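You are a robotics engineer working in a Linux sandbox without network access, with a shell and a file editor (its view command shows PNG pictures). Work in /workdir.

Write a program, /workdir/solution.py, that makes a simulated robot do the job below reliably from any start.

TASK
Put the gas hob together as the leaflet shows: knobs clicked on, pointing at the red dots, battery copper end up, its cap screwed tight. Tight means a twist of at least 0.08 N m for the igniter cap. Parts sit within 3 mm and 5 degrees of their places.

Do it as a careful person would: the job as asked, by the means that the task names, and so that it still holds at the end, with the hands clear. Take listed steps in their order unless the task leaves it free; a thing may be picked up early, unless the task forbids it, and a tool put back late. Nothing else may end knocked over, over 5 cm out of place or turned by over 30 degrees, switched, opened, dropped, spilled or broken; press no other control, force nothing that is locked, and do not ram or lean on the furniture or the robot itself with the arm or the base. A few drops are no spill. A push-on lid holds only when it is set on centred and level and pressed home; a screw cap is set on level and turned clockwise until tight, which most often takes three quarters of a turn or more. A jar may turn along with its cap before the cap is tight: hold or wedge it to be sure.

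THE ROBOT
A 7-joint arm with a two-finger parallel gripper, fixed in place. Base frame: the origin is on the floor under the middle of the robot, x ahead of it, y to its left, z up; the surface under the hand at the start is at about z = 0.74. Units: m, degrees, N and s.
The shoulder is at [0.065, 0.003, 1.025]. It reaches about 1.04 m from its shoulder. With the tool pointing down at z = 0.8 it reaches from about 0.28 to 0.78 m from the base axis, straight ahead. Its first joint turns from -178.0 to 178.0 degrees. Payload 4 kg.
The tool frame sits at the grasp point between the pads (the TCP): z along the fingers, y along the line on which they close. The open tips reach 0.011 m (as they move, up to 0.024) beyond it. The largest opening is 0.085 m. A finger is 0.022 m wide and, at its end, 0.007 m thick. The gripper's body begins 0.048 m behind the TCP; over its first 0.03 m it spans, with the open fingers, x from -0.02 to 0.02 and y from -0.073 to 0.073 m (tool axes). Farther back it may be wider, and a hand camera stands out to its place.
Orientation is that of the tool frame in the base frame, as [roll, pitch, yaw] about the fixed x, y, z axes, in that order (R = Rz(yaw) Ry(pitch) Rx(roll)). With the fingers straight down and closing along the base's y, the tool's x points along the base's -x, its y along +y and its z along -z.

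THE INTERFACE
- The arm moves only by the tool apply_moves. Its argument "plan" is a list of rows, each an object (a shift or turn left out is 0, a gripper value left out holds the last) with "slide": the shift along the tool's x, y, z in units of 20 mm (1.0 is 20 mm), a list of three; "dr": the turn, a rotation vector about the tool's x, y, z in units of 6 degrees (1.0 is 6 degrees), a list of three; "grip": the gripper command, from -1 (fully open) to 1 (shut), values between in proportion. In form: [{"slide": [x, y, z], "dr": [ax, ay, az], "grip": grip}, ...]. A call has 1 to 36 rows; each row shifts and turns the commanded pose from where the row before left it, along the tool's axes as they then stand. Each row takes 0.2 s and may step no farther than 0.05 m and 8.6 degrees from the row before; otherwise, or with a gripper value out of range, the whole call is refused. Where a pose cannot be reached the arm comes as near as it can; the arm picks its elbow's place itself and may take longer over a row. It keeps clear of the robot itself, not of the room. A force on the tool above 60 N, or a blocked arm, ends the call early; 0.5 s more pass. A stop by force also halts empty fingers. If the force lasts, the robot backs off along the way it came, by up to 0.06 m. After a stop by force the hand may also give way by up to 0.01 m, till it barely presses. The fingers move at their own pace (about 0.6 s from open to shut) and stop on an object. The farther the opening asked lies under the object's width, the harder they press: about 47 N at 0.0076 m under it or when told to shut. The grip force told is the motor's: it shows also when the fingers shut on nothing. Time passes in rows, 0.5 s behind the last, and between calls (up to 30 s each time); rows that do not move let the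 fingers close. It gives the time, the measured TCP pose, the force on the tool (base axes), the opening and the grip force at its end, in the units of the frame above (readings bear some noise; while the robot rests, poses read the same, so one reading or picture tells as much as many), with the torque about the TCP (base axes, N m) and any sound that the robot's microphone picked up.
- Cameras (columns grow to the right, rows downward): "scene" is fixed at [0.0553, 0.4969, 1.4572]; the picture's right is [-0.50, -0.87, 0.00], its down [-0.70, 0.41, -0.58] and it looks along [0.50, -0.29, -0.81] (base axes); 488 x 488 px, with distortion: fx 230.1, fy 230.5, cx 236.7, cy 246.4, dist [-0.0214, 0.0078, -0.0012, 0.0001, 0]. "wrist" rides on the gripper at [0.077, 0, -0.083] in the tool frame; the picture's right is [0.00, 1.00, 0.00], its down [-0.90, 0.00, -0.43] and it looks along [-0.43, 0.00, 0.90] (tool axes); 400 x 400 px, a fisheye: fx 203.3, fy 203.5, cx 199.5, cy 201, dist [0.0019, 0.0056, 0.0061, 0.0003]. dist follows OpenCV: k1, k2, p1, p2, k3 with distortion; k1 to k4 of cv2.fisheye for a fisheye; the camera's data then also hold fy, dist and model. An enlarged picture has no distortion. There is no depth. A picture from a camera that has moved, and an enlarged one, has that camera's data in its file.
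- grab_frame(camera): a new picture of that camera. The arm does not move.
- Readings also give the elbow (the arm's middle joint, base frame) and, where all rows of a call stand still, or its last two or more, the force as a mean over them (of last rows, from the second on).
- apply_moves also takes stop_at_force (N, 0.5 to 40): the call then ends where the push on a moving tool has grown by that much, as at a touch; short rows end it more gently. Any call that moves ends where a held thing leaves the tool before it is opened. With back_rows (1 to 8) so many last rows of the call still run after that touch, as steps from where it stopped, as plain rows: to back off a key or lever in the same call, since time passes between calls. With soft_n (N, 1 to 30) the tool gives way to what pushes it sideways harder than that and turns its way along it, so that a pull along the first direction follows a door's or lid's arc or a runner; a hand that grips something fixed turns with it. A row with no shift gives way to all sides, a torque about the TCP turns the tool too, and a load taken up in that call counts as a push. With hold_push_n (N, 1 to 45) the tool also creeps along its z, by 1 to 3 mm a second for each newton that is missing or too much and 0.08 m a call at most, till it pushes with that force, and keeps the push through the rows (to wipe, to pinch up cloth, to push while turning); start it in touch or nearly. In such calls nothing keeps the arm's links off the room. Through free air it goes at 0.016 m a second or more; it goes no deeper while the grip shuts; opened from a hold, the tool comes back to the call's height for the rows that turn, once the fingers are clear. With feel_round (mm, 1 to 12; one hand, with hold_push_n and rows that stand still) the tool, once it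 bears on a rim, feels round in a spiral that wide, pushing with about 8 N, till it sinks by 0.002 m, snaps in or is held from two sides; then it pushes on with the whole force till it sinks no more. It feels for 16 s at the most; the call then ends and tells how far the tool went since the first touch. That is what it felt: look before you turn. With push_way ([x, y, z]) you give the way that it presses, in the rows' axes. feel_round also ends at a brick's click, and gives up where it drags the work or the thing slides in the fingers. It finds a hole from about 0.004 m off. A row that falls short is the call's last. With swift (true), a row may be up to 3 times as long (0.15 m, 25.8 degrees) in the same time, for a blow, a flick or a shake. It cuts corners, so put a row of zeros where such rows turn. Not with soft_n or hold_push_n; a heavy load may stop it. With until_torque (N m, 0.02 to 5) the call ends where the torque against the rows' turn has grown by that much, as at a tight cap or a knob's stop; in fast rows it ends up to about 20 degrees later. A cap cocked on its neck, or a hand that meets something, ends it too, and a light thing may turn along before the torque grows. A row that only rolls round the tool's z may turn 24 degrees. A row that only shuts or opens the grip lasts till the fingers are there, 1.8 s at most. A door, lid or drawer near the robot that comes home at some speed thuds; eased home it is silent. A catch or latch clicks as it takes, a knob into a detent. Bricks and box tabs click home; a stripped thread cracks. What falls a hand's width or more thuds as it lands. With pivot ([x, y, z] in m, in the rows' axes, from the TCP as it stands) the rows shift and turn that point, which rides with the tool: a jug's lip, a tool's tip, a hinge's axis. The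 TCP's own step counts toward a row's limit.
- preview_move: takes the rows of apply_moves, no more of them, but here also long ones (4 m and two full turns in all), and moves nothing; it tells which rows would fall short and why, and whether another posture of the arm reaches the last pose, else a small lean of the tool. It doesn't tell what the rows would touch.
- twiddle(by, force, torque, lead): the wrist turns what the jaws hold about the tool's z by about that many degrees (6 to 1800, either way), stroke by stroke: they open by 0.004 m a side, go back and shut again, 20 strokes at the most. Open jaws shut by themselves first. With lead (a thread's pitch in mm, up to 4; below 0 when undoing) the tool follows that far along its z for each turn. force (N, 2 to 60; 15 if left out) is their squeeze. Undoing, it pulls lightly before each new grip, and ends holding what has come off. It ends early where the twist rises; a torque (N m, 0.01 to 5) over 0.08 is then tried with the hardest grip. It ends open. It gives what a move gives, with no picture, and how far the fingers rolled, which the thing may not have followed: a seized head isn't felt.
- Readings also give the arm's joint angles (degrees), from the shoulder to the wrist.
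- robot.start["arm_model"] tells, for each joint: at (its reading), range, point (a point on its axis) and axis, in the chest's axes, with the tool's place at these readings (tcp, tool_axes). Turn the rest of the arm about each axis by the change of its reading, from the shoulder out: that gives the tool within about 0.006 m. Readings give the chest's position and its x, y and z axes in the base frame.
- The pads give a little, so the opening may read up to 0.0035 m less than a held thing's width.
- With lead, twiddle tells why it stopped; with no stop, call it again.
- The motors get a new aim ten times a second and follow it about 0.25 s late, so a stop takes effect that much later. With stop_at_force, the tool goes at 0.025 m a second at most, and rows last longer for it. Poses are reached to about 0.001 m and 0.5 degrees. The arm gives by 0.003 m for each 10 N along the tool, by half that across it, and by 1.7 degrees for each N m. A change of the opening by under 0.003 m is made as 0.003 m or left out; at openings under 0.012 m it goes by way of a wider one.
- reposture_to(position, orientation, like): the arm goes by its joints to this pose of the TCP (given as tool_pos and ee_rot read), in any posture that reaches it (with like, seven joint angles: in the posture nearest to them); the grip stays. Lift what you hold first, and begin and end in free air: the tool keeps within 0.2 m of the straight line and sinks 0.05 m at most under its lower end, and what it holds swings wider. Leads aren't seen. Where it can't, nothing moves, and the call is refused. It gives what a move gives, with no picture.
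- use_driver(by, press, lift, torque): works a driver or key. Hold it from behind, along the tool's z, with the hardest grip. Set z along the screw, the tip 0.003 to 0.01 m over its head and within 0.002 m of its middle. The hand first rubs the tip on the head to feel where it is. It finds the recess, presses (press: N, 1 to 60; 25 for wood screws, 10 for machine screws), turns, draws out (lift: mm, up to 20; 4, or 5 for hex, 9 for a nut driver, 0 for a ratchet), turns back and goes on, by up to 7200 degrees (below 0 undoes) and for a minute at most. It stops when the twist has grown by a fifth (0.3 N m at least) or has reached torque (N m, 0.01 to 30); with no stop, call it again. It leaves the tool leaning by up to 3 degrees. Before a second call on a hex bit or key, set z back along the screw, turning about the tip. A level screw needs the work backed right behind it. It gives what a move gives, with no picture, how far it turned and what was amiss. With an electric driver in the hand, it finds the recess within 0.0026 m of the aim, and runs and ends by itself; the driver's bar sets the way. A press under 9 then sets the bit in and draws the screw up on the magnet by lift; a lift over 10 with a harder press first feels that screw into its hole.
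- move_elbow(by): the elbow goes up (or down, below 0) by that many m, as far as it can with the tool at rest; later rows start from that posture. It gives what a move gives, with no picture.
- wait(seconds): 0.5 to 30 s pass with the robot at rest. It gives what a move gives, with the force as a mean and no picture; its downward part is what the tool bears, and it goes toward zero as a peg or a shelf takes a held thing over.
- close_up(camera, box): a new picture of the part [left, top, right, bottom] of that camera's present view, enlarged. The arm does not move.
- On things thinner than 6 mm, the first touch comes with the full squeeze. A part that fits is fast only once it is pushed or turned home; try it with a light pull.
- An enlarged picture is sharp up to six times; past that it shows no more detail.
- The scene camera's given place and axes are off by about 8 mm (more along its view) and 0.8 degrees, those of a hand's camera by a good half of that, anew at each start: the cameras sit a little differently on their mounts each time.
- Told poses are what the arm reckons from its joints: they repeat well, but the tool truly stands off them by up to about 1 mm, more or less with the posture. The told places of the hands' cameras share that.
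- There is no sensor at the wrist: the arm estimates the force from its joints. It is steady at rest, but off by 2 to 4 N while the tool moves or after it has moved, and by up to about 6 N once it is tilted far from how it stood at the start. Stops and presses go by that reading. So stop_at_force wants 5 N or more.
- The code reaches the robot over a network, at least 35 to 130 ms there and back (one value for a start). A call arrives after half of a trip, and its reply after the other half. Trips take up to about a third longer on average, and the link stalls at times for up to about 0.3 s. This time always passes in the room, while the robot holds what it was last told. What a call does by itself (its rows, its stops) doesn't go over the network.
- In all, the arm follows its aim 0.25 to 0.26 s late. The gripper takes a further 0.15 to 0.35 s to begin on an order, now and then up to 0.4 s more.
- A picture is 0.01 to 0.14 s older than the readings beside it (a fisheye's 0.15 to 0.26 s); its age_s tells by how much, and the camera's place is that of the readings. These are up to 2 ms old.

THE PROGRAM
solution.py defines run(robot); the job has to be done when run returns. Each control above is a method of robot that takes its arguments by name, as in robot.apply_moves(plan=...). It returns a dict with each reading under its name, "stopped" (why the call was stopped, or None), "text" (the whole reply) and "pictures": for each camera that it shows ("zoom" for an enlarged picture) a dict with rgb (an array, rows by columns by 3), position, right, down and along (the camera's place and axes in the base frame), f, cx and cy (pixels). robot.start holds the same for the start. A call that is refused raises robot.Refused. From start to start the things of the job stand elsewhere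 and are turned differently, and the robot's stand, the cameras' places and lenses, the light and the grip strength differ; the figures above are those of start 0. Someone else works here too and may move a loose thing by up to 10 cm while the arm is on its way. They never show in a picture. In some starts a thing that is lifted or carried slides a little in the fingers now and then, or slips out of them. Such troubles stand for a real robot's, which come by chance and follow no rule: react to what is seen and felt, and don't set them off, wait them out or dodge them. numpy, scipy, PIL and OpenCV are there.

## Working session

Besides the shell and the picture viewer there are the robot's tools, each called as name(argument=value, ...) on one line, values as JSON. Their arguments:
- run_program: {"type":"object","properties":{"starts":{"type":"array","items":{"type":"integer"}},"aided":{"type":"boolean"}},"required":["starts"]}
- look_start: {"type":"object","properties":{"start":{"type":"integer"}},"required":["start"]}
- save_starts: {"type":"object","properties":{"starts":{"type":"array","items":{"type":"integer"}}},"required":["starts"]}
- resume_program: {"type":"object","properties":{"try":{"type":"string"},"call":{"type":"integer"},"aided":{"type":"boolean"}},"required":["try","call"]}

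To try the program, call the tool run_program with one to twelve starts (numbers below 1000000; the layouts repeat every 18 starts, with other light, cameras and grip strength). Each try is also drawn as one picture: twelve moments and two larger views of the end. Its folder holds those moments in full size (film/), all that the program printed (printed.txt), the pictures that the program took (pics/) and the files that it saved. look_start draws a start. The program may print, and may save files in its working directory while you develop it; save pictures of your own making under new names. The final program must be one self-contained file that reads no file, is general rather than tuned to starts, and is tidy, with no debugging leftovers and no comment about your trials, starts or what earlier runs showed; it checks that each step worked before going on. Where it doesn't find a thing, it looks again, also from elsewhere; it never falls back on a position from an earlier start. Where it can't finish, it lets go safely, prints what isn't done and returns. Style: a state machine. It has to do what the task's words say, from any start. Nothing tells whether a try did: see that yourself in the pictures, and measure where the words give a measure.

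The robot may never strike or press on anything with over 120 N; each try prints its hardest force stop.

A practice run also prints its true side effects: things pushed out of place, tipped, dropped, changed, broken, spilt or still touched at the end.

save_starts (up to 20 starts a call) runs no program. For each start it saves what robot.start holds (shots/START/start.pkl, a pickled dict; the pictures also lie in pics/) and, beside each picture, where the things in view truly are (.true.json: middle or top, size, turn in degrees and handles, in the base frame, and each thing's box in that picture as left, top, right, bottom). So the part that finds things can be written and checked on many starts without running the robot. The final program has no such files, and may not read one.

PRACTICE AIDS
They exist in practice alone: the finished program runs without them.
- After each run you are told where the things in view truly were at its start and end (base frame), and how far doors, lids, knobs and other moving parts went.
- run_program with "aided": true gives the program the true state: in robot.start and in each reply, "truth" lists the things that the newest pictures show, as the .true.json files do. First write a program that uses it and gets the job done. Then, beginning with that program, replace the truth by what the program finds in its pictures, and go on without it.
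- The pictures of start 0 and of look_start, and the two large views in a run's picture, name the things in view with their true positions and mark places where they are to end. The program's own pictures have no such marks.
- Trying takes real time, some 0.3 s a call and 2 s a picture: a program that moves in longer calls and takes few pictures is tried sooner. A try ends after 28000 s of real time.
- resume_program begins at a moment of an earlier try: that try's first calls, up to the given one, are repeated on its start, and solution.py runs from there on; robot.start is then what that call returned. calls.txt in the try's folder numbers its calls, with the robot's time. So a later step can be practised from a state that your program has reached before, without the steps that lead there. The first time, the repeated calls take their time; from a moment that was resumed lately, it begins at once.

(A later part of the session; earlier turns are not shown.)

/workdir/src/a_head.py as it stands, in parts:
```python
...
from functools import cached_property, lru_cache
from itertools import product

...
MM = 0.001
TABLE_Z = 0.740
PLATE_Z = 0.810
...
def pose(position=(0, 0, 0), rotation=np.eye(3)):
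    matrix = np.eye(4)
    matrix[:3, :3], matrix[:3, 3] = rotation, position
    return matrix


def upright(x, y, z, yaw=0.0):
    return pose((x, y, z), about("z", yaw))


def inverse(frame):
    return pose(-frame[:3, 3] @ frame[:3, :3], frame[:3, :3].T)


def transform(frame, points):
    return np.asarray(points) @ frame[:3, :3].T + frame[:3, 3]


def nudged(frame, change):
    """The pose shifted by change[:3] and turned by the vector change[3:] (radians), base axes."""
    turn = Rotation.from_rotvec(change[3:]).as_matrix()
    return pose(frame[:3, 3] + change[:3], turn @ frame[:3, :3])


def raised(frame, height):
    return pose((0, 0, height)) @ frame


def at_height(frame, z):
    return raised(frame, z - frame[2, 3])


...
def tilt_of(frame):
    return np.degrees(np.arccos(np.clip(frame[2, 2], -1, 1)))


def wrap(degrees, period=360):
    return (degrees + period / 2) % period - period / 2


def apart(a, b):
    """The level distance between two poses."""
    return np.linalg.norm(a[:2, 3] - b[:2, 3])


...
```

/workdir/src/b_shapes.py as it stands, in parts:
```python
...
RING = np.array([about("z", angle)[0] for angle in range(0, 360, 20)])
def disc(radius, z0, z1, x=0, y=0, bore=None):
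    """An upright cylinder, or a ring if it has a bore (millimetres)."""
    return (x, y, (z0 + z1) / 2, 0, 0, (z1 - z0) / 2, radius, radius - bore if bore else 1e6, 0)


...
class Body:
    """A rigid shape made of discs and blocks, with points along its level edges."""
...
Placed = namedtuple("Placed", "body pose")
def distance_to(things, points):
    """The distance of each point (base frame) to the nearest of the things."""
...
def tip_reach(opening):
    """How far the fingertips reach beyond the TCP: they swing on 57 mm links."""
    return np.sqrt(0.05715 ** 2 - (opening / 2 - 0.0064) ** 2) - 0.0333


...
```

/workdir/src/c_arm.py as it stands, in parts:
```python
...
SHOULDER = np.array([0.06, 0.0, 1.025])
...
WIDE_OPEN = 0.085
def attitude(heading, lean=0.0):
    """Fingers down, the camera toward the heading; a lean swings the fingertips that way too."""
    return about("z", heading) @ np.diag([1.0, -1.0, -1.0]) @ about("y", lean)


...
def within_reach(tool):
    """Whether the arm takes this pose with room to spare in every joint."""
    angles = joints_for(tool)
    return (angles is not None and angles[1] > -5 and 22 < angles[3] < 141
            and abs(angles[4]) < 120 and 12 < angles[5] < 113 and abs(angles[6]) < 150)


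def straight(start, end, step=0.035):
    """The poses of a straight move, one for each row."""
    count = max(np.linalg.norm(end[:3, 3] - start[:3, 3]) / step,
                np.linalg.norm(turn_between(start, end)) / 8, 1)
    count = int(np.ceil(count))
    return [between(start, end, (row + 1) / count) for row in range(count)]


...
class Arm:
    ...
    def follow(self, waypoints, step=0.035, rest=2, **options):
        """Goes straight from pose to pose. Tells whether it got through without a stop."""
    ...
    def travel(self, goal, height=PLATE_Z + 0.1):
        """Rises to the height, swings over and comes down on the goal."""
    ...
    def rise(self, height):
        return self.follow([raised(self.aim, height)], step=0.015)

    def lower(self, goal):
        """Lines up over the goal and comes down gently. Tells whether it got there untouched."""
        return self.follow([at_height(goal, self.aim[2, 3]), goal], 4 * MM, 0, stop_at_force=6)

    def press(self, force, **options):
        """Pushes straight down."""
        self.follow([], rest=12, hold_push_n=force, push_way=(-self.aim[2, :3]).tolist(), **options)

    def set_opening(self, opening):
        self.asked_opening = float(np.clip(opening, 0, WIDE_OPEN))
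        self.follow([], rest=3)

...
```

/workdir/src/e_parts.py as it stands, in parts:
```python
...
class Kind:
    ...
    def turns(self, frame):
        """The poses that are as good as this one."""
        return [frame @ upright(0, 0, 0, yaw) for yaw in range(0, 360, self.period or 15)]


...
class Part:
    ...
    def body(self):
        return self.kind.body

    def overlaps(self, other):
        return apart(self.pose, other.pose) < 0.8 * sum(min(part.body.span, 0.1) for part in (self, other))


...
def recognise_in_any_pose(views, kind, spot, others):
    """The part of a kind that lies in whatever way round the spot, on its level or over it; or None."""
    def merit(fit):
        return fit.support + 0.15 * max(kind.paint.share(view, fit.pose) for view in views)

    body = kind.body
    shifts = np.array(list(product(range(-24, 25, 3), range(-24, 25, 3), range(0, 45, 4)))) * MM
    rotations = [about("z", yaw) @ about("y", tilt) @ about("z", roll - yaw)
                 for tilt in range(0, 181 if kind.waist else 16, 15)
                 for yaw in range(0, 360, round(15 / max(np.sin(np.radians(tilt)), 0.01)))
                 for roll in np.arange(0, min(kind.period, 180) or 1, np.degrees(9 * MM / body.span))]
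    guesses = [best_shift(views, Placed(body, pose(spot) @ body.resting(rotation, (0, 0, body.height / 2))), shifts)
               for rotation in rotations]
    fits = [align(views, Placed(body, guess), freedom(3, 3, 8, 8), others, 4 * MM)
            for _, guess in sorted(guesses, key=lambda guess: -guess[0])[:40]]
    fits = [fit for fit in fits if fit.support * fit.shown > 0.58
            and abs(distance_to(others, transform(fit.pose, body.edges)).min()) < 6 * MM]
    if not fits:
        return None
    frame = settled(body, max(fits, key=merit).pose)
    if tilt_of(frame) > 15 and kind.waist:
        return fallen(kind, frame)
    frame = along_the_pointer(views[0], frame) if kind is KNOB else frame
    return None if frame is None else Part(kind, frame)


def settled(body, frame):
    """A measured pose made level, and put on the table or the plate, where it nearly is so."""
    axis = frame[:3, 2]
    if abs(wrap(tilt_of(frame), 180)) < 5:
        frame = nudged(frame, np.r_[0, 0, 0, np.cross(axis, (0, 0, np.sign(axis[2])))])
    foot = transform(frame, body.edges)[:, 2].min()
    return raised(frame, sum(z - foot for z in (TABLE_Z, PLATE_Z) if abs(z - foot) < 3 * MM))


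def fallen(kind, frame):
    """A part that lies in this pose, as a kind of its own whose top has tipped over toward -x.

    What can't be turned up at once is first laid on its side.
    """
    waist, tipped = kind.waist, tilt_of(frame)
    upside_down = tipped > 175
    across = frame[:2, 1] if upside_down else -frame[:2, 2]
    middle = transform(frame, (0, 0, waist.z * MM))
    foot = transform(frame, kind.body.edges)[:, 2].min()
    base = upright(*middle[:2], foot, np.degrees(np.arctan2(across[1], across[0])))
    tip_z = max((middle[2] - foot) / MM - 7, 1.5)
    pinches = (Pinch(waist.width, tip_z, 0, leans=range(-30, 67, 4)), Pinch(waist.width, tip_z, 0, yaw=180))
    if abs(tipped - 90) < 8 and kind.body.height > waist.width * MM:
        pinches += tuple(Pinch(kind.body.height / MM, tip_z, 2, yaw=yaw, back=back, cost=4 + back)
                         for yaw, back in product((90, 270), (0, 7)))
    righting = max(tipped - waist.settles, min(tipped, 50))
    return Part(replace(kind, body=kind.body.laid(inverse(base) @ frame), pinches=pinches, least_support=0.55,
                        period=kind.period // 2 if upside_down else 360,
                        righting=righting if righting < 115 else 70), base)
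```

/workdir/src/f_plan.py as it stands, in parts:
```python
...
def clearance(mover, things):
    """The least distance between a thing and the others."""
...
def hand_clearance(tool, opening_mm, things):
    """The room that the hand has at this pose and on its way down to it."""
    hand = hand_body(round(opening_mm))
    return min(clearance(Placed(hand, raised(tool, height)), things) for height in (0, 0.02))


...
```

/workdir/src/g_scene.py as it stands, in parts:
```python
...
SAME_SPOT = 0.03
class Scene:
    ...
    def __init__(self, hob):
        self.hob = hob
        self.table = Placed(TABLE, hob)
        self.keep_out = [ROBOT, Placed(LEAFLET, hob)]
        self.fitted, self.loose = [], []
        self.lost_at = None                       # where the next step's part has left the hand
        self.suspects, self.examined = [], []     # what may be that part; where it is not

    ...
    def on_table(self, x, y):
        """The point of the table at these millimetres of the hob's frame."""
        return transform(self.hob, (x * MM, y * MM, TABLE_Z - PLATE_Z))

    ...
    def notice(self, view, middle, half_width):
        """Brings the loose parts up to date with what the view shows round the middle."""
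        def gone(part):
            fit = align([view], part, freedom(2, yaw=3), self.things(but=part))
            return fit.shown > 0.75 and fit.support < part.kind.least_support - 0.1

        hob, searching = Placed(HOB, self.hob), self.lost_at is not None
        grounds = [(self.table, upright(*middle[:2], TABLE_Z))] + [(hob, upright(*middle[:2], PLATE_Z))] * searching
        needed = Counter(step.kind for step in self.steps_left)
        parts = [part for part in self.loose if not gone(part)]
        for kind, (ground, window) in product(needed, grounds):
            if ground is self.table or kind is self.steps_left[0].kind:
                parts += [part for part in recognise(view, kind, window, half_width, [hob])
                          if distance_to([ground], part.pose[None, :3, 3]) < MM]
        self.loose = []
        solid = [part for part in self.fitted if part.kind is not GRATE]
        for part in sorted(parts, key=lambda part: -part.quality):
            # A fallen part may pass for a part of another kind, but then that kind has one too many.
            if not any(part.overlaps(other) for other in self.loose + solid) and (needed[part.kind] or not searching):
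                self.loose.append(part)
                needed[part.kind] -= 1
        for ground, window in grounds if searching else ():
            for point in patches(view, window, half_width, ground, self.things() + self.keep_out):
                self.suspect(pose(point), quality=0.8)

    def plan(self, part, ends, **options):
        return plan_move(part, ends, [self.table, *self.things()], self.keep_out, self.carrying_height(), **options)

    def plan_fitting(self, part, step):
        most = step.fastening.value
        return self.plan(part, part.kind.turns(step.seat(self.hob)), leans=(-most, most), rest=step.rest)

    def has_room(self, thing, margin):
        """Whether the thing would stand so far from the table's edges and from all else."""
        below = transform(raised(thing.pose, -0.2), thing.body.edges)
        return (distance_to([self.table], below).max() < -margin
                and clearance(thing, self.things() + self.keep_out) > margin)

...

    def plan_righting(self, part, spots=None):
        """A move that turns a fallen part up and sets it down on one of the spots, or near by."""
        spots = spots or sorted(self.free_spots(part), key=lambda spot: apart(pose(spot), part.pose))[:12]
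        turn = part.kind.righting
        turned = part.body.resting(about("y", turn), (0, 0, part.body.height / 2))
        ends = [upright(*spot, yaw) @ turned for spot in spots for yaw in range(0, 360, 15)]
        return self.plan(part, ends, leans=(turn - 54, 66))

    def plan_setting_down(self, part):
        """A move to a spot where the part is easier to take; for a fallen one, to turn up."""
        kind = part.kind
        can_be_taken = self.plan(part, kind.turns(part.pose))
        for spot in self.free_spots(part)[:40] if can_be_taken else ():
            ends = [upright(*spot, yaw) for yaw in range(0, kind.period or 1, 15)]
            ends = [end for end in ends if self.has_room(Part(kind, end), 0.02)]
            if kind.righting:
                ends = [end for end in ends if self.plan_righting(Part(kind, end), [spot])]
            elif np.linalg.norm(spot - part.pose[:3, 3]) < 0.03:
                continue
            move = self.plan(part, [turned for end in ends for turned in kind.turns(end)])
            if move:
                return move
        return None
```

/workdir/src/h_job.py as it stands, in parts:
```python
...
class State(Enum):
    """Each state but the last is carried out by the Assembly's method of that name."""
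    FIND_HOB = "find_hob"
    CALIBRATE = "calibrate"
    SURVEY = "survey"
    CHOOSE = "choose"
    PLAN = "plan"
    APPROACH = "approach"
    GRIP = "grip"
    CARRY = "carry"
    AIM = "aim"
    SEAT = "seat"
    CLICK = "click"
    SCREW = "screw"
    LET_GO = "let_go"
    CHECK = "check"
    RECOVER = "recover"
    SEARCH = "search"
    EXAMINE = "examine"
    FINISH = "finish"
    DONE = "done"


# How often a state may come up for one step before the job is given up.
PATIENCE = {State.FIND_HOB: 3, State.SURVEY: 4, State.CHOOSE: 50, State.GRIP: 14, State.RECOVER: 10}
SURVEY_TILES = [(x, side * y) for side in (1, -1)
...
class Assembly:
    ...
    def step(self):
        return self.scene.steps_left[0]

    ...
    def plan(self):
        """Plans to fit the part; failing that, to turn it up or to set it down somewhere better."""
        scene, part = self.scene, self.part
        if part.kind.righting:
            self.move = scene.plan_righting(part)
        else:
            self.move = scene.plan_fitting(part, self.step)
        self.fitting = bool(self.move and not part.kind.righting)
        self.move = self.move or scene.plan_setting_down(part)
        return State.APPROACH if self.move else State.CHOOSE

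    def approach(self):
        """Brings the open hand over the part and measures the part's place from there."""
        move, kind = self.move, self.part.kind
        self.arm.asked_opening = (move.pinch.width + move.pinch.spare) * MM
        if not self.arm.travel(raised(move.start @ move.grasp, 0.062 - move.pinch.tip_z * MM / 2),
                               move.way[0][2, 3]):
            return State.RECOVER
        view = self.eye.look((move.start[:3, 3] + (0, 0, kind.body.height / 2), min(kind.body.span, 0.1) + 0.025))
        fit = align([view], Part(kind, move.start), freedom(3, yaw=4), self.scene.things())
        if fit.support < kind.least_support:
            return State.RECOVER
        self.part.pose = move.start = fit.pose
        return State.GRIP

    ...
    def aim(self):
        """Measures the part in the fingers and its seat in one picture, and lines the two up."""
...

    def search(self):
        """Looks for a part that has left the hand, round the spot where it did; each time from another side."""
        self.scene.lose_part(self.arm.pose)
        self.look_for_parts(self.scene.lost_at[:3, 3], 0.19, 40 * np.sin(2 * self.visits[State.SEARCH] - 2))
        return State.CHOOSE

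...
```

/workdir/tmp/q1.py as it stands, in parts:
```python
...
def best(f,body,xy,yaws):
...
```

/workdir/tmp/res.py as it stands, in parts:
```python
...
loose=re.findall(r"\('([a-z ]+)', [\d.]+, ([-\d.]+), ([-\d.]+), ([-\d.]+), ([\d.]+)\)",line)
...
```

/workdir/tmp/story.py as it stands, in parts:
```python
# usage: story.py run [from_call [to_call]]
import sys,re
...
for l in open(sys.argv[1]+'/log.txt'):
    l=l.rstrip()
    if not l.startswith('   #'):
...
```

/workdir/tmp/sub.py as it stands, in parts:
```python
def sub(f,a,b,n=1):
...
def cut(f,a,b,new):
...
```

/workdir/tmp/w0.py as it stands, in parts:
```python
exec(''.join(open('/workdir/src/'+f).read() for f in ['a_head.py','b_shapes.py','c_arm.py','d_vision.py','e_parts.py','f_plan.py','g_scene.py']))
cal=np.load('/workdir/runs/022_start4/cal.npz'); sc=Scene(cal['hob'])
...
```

View /workdir/tmp/m.png

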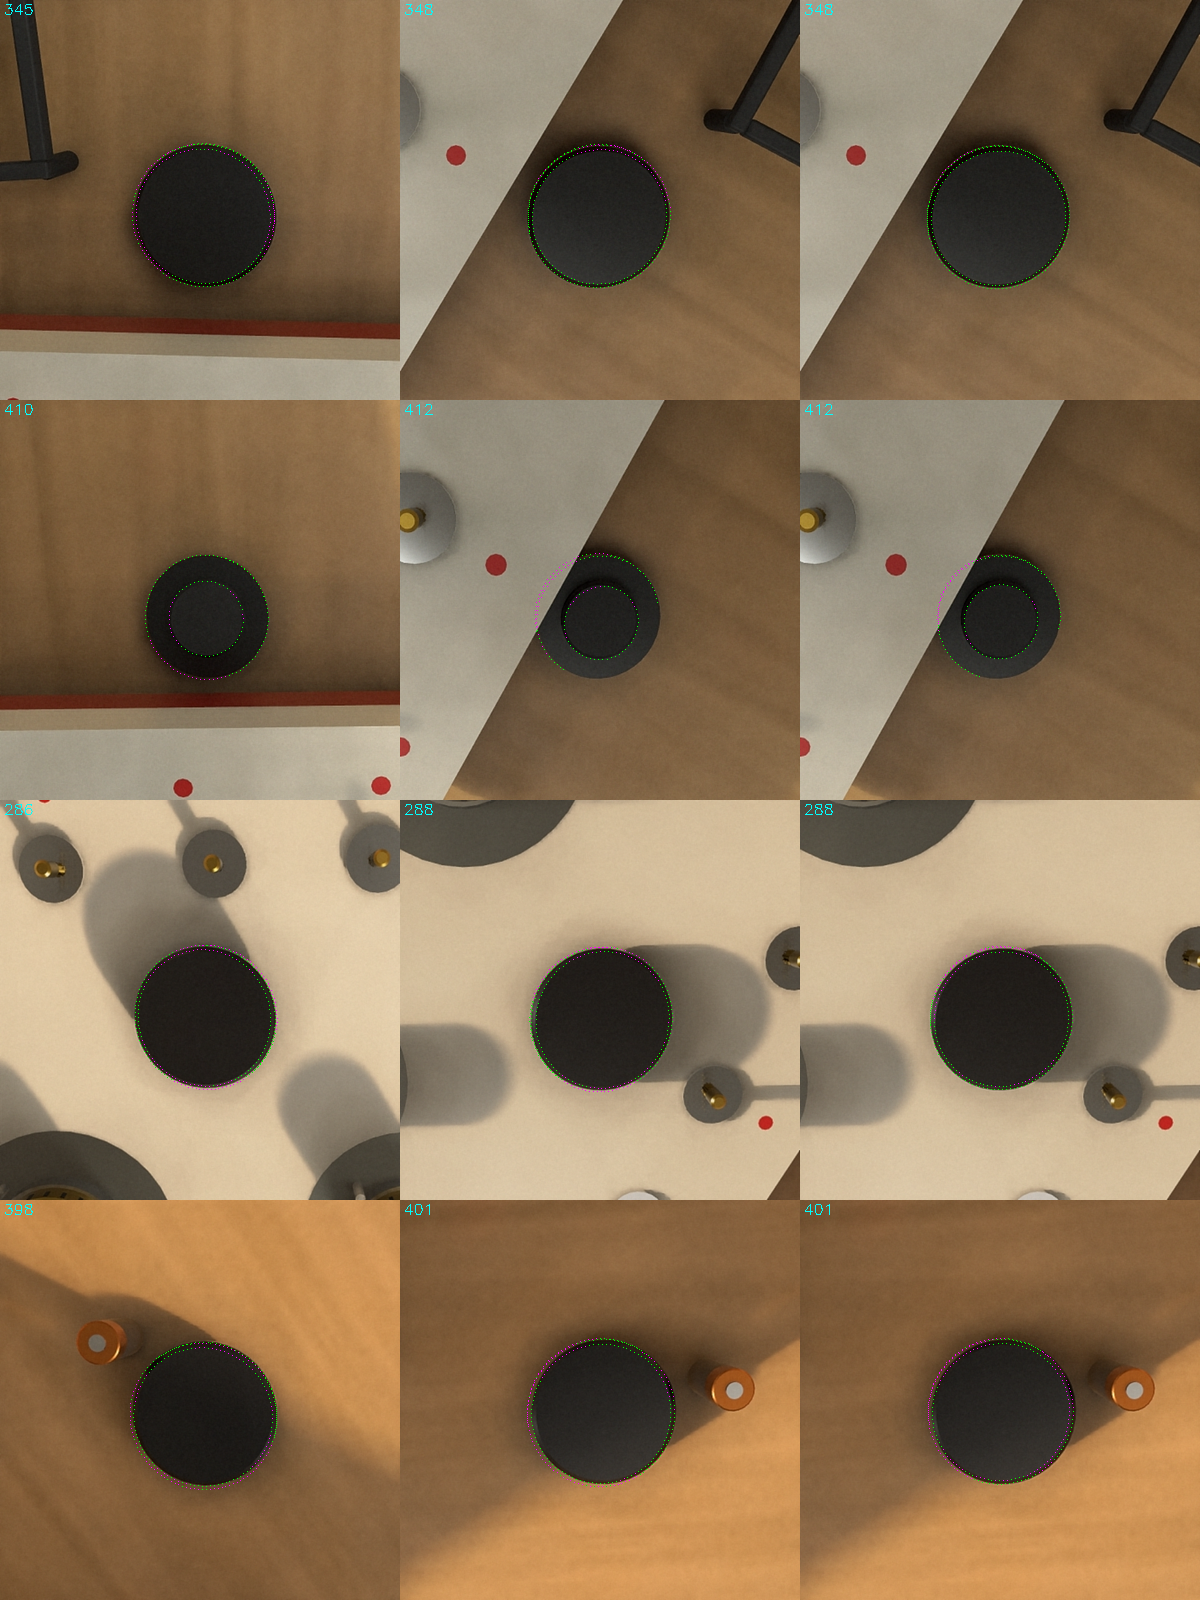

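```bash
cd /workdir; cat > tmp/ed.py <<'EOF'
exec(open('/workdir/tmp/sub.py').read())
sub('e_parts.py','if fit.support * fit.shown > 0.58\n','if fit.support * fit.shown > 0.52\n')
sub('e_parts.py','frame = settled(body, max(fits, key=merit).pose)','frame = settled(body, max(fits, key=merit).pose, others)')
cut('e_parts.py','def settled(','def fallen(','''def settled(body, frame, others):
    """A measured pose made level and put on the table or the plate, if it nearly is so and nothing lies under it."""
    axis, middle = frame[:3, 2], pose((0, 0, body.height / 2))
    level = nudged(frame @ middle, np.r_[0, 0, 0, np.cross(axis, (0, 0, np.sign(axis[2])))]) @ inverse(middle)
    for guess in [level] * bool(abs(wrap(tilt_of(frame), 180)) < 15) + [frame]:
        foot = transform(guess, body.edges)[:, 2].min()
        guess = raised(guess, sum(z - foot for z in (TABLE_Z, PLATE_Z) if abs(z - foot) < 6 * MM))
        if distance_to(others, transform(guess, body.edges)).min() > -1.5 * MM:
            return guess
    return frame


''')
sub('e_parts.py','righting=righting if righting < 115 else 70), base)','righting=righting if righting < 115 else 70), base, quality=0.8)')

sub('g_scene.py','''        needed = Counter(step.kind for step in self.steps_left)
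        parts = [part for part in self.loose if not gone(part)]
        for kind, (ground, window) in product(needed, grounds):''','''        parts = [part for part in self.loose if not gone(part)]
        for kind, (ground, window) in product(dict.fromkeys(step.kind for step in self.steps_left), grounds):''')
sub('g_scene.py','''        self.loose = []
        solid =''','''        self.loose, needed = [], Counter(step.kind.name for step in self.steps_left)
        solid =''')
sub('g_scene.py','''            if not any(part.overlaps(other) for other in self.loose + solid) and (needed[part.kind] or not searching):
                self.loose.append(part)
                needed[part.kind] -= 1''','''            surplus = searching and not needed[part.kind.name]
            if not surplus and not any(part.overlaps(other) for other in self.loose + solid):
                self.loose.append(part)
                needed[part.kind.name] -= 1''')
sub('g_scene.py','''    def plan(self, part, ends, **options):
''','''    def plan(self, part, ends, **options):
        lifted = (Placed(part.body, raised(part.pose, height * MM)) for height in range(10, 45, 5))
        if any(clearance(thing, [self.table, *self.loose]) < -MM for thing in lifted):
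            return None
''')
cut('g_scene.py','    def has_room(','    def plan_righting','''    def room_round(self, thing):
        """How far a thing on the table is from its edges and from all else, up to 5 cm."""
        deep_down = transform(raised(thing.pose, -0.2), thing.body.edges)
        return min(0.05, -distance_to([self.table], deep_down).max(), clearance(thing, self.things() + self.keep_out))

    def free_spots(self, part):
        """Points of the table with room for the part; first those near it that the arm reaches best."""
        def awkwardness(point):
            return abs(np.linalg.norm(point[:2] - SHOULDER[:2]) - 0.55)

        stand_in = Body([disc(min(part.body.span, 0.1) / MM, 0, 20)], spacing=10.0)
        grid = product(range(-210, 330, 30), (-1, 1), range(330, 640, 30))
        spots = [spot for spot in (self.on_table(x, side * y) for x, side, y in grid)
                 if awkwardness(spot) < (0.26 if part.kind.heavy else 0.12)
                 and self.room_round(Placed(stand_in, pose(spot))) > 0.039]
        return sorted(spots, key=lambda spot: awkwardness(spot) + 0.1 * apart(pose(spot), part.pose))

''')
cut('g_scene.py','    def plan_setting_down(',None,'''    def plan_setting_down(self, part):
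        """A move to another spot, where the part is easier to take; for a fallen one, to turn up."""
        kind = part.kind
        if not self.plan(part, kind.turns(part.pose)):
            return None
        for spot in [spot for spot in self.free_spots(part) if apart(pose(spot), part.pose) > SAME_SPOT][:60]:
            ends = [upright(*spot, yaw) for yaw in range(0, kind.period or 1, 15)]
            good = np.array([self.room_round(Part(kind, end)) > 0.025 for end in ends])
            if kind.righting:
                easy = np.array([bool(self.plan_righting(Part(kind, end), [spot])) for end in ends])
                good &= easy & np.roll(easy, 1) & np.roll(easy, -1)
            move = self.plan(part, [turned for end in compress(ends, good) for turned in kind.turns(end)])
            if move:
                return move
        return None

    def plan_drag(self, part):
        """The tool's poses for dragging a part, under the shut fingertips, to where it has more room; or None."""
        def room_after(shift):
            return self.room_round(Placed(part.body, pose(shift) @ part.pose))

        points, things = transform(part.pose, part.body.edges), self.things() + self.keep_out
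        top = np.r_[points.mean(axis=0)[:2], points[:, 2].max() - 5 * MM]
        tools = [pose(top, attitude(heading, lean)) @ pose((0, 0, -tip_reach(0)))
                 for lean, heading in product((0, 20, -20, 40), range(0, 360, 30))]
        tools = [tool for tool in tools if within_reach(tool) and hand_clearance(tool, 0, things) > 2 * MM]
        shifts = [shift for shift in np.r_[0.025 * RING, 0.05 * RING]
                  if room_after(shift) > 5 * MM and room_after(shift / 3) > -2 * MM]
        for shift, tool in product(sorted(shifts, key=room_after, reverse=True), tools):
            way = [tool, *straight(tool, pose(shift) @ tool, 0.01)]
            if all(within_reach(tool) and hand_clearance(tool, 0, things) > 2 * MM for tool in way):
                return way
        return None
''')
sub('a_head.py','from itertools import product','from itertools import compress, product')

sub('h_job.py','''    SEARCH = "search"
''','''    MAKE_ROOM = "make_room"
    DRAG = "drag"
    SEARCH = "search"
''')
sub('h_job.py','PATIENCE = {State.FIND_HOB: 3, State.SURVEY: 4, State.CHOOSE: 50, State.GRIP: 14, State.RECOVER: 10}',
'''PATIENCE = {State.FIND_HOB: 3, State.SURVEY: 4, State.CHOOSE: 50, State.GRIP: 14, State.RECOVER: 10,
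            State.MAKE_ROOM: 8}''')
sub('h_job.py','return State.APPROACH if self.move else State.CHOOSE','return State.APPROACH if self.move else State.MAKE_ROOM')
sub('h_job.py','        if fit.support < kind.least_support:\n','        if fit.support < kind.least_support - 0.1:\n')
sub('h_job.py','''    def search(self):''','''    def make_room(self):
        """Sets aside a loose neighbour of a part that can't be taken."""
        scene, stuck = self.scene, self.part
        gaps = {other: clearance(stuck, [other]) for other in scene.loose}
        scene.loose.append(stuck)
        for neighbour in sorted((other for other in gaps if gaps[other] < 0.025), key=gaps.get):
            scene.loose.remove(neighbour)
            self.move = scene.plan_setting_down(neighbour)
            if self.move:
                self.part = neighbour
                return State.APPROACH
            scene.loose.append(neighbour)
        scene.loose.remove(stuck)
        return State.DRAG

    def drag(self):
        """Draws a part that can't be taken into the open, with a light press on its top."""
        way = self.scene.plan_drag(self.part)
        if way is None:
            return State.CHOOSE
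        self.arm.set_opening(0)
        if self.arm.travel(raised(way[0], 0.04), PLATE_Z + 0.12):
            self.arm.lower(way[0])
            self.arm.press(6)
            self.arm.press(6, way=[at_height(tool, self.arm.aim[2, 3]) for tool in way])
            self.arm.rise(0.08)
        self.arm.set_opening(WIDE_OPEN)
        return State.RECOVER

    def search(self):''')
cut('c_arm.py','    def press(self','    def set_opening','''    def press(self, force, way=(), **options):
        """Pushes straight down: on the spot, or while it follows a way."""
        self.follow(way, 4 * MM, 0 if way else 12, hold_push_n=force, push_way=(-self.aim[2, :3]).tolist(), **options)

''')
EOF
python tmp/ed.py; ./build.sh; awk '/^250 /,/^254 /' runs/032_start4/log.txt | cut -c1-120; python tmp/res.py 032_4 3 SEARCH 4
```

```text
1626 solution.py
250 apply plan=6 t666.7 [509.5, 359.0, 886.4] [-179.8, -9.9, 38.0] F [1.1, -1.0, 0.2] M [-0.07, 0.23, -0.16] w 58.0 g 0.
   # DROPPED small crown [0.51, 0.359, 0.886]
251 apply plan=3 t667.8 [509.7, 358.8, 886.4] [-179.8, -10.0, 37.9] F [1.1, -1.0, 0.2] M [-0.07, 0.24, -0.16] w 58.0 g 0
252 apply plan=4 t669.2 [510.1, 358.9, 909.6] [-179.8, -10.0, 37.9] F [-0.1, -0.5, -0.3] M [0.11, -0.08, -0.17] w 58.0 g
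   # recover -> SEARCH 0.0s 
253 apply plan=9 t671.5 [486.5, 341.0, 1079.8] [-180.0, -12.1, 38.5] F [1.2, -0.9, -2.2] M [0.15, 0.13, -0.09] w 58.0 g 
254 close_up {'box': [116, 81, 282, 248]}
1646 solution.py
```

resume_program(try="032_start4", call=251)

```text
start 4: the program ran to its end; ended at 1117 s after 165 calls; force stops 0; side effects: none; picture: runs/033_start4/film.png
truly, at the start (base frame, m): large burner crown middle [0.223, 0.271, 0.749], turned 92.0 degrees; large burner cap middle [0.366, -0.446, 0.747], turned -94.0 degrees; medium burner crown middle [0.224, 0.386, 0.749], turned 15.0 degrees; medium burner cap middle [0.295, -0.335, 0.747], turned -25.0 degrees; small burner crown middle [0.589, 0.533, 0.749], turned -157.0 degrees; small burner cap middle [0.231, -0.222, 0.747], turned 147.0 degrees; medium burner crown middle [0.372, 0.338, 0.749], turned -106.0 degrees; medium burner cap middle [0.263, -0.436, 0.747], turned 132.0 degrees; pan grate middle [0.572, 0.372, 0.761], turned -88.0 degrees; pan grate middle [0.588, -0.394, 0.761], turned -95.0 degrees; coffee pot trivet middle [0.27, -0.608, 0.746], turned 62.0 degrees; igniter battery middle [0.418, -0.546, 0.765], turned 170.0 degrees; hob knob middle [0.294, 0.515, 0.751], turned 70.0 degrees; hob knob middle [0.342, 0.417, 0.751], turned -128.0 degrees; hob knob middle [0.351, 0.508, 0.751], turned -2.0 degrees; hob knob middle [0.382, 0.635, 0.751], turned -104.0 degrees
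truly, at the end (base frame, m): large burner crown middle [0.376, 0.145, 0.821], turned -131.0 degrees; large burner cap middle [0.366, -0.446, 0.747], turned -94.0 degrees; medium burner crown middle [0.524, -0.054, 0.821], turned -68.0 degrees; medium burner cap middle [0.295, -0.335, 0.747], turned -25.0 degrees; small burner crown middle [0.377, -0.055, 0.821], turned 27.0 degrees; small burner cap middle [0.231, -0.222, 0.747], turned 147.0 degrees; medium burner crown middle [0.523, 0.145, 0.821], turned -117.0 degrees; medium burner cap middle [0.263, -0.436, 0.747], turned 132.0 degrees; pan grate middle [0.51, 0.481, 0.761], turned -45.0 degrees; pan grate middle [0.588, -0.394, 0.761], turned -95.0 degrees; coffee pot trivet middle [0.27, -0.608, 0.746], turned 62.0 degrees; igniter battery middle [0.418, -0.546, 0.765], turned 170.0 degrees; hob knob middle [0.294, 0.515, 0.751], turned 70.0 degrees; hob knob middle [0.282, 0.429, 0.751], turned -124.0 degrees; hob knob middle [0.351, 0.508, 0.751], turned -2.0 degrees; hob knob middle [0.382, 0.635, 0.751], turned -104.0 degrees
Not done: large cap, medium cap, medium cap, small cap, battery, igniter cap, knob, knob, knob, knob, grate, grate, trivet
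```

```bash
cd /workdir && python tmp/story.py runs/033_start4 | head -80
```

```text
33 examine -> PLAN 7.7s ('small crown', 112, 180, 0.561, 0.31, 0.74, 0.8)
33 plan -> MAKE_ROOM 0.2s
51 examine -> PLAN 7.0s ('small crown', 50, 85, 0.537, 0.467, 0.757, 0.8)
51 plan -> MAKE_ROOM 0.2s
67 examine -> PLAN 6.6s ('small crown', 50, 96, 0.541, 0.448, 0.782, 0.8)
67 plan  0.3s  small crown/50 at [0.541, 0.448, 0.782]  False w42 yaw0 lean -2
69 approach -> RECOVER 0.1s
79 examine -> PLAN 6.8s ('small crown', 50, 96, 0.53, 0.463, 0.761, 0.8)
79 plan -> MAKE_ROOM 0.2s
95 examine -> PLAN 6.3s ('small crown', 50, 83, 0.536, 0.451, 0.759, 0.8)
95 plan -> MAKE_ROOM 0.2s
111 examine -> CHOOSE 6.7s None
117 examine -> PLAN 8.1s ('small crown', 112, 180, 0.562, 0.31, 0.74, 0.8)
117 plan  15.3s  small crown/111 at [0.562, 0.31, 0.74]  False w42 yaw180 lean 0
135 examine -> PLAN 6.9s ('small crown', 112, 180, 0.27, 0.6, 0.74, 0.8)
135 plan  2.1s  small crown/111 at [0.27, 0.6, 0.74]  False w42 yaw0 lean 62
151 plan  0.6s  small crown at [0.343, 0.328, 0.74]  True w42 yaw0 lean 0
```

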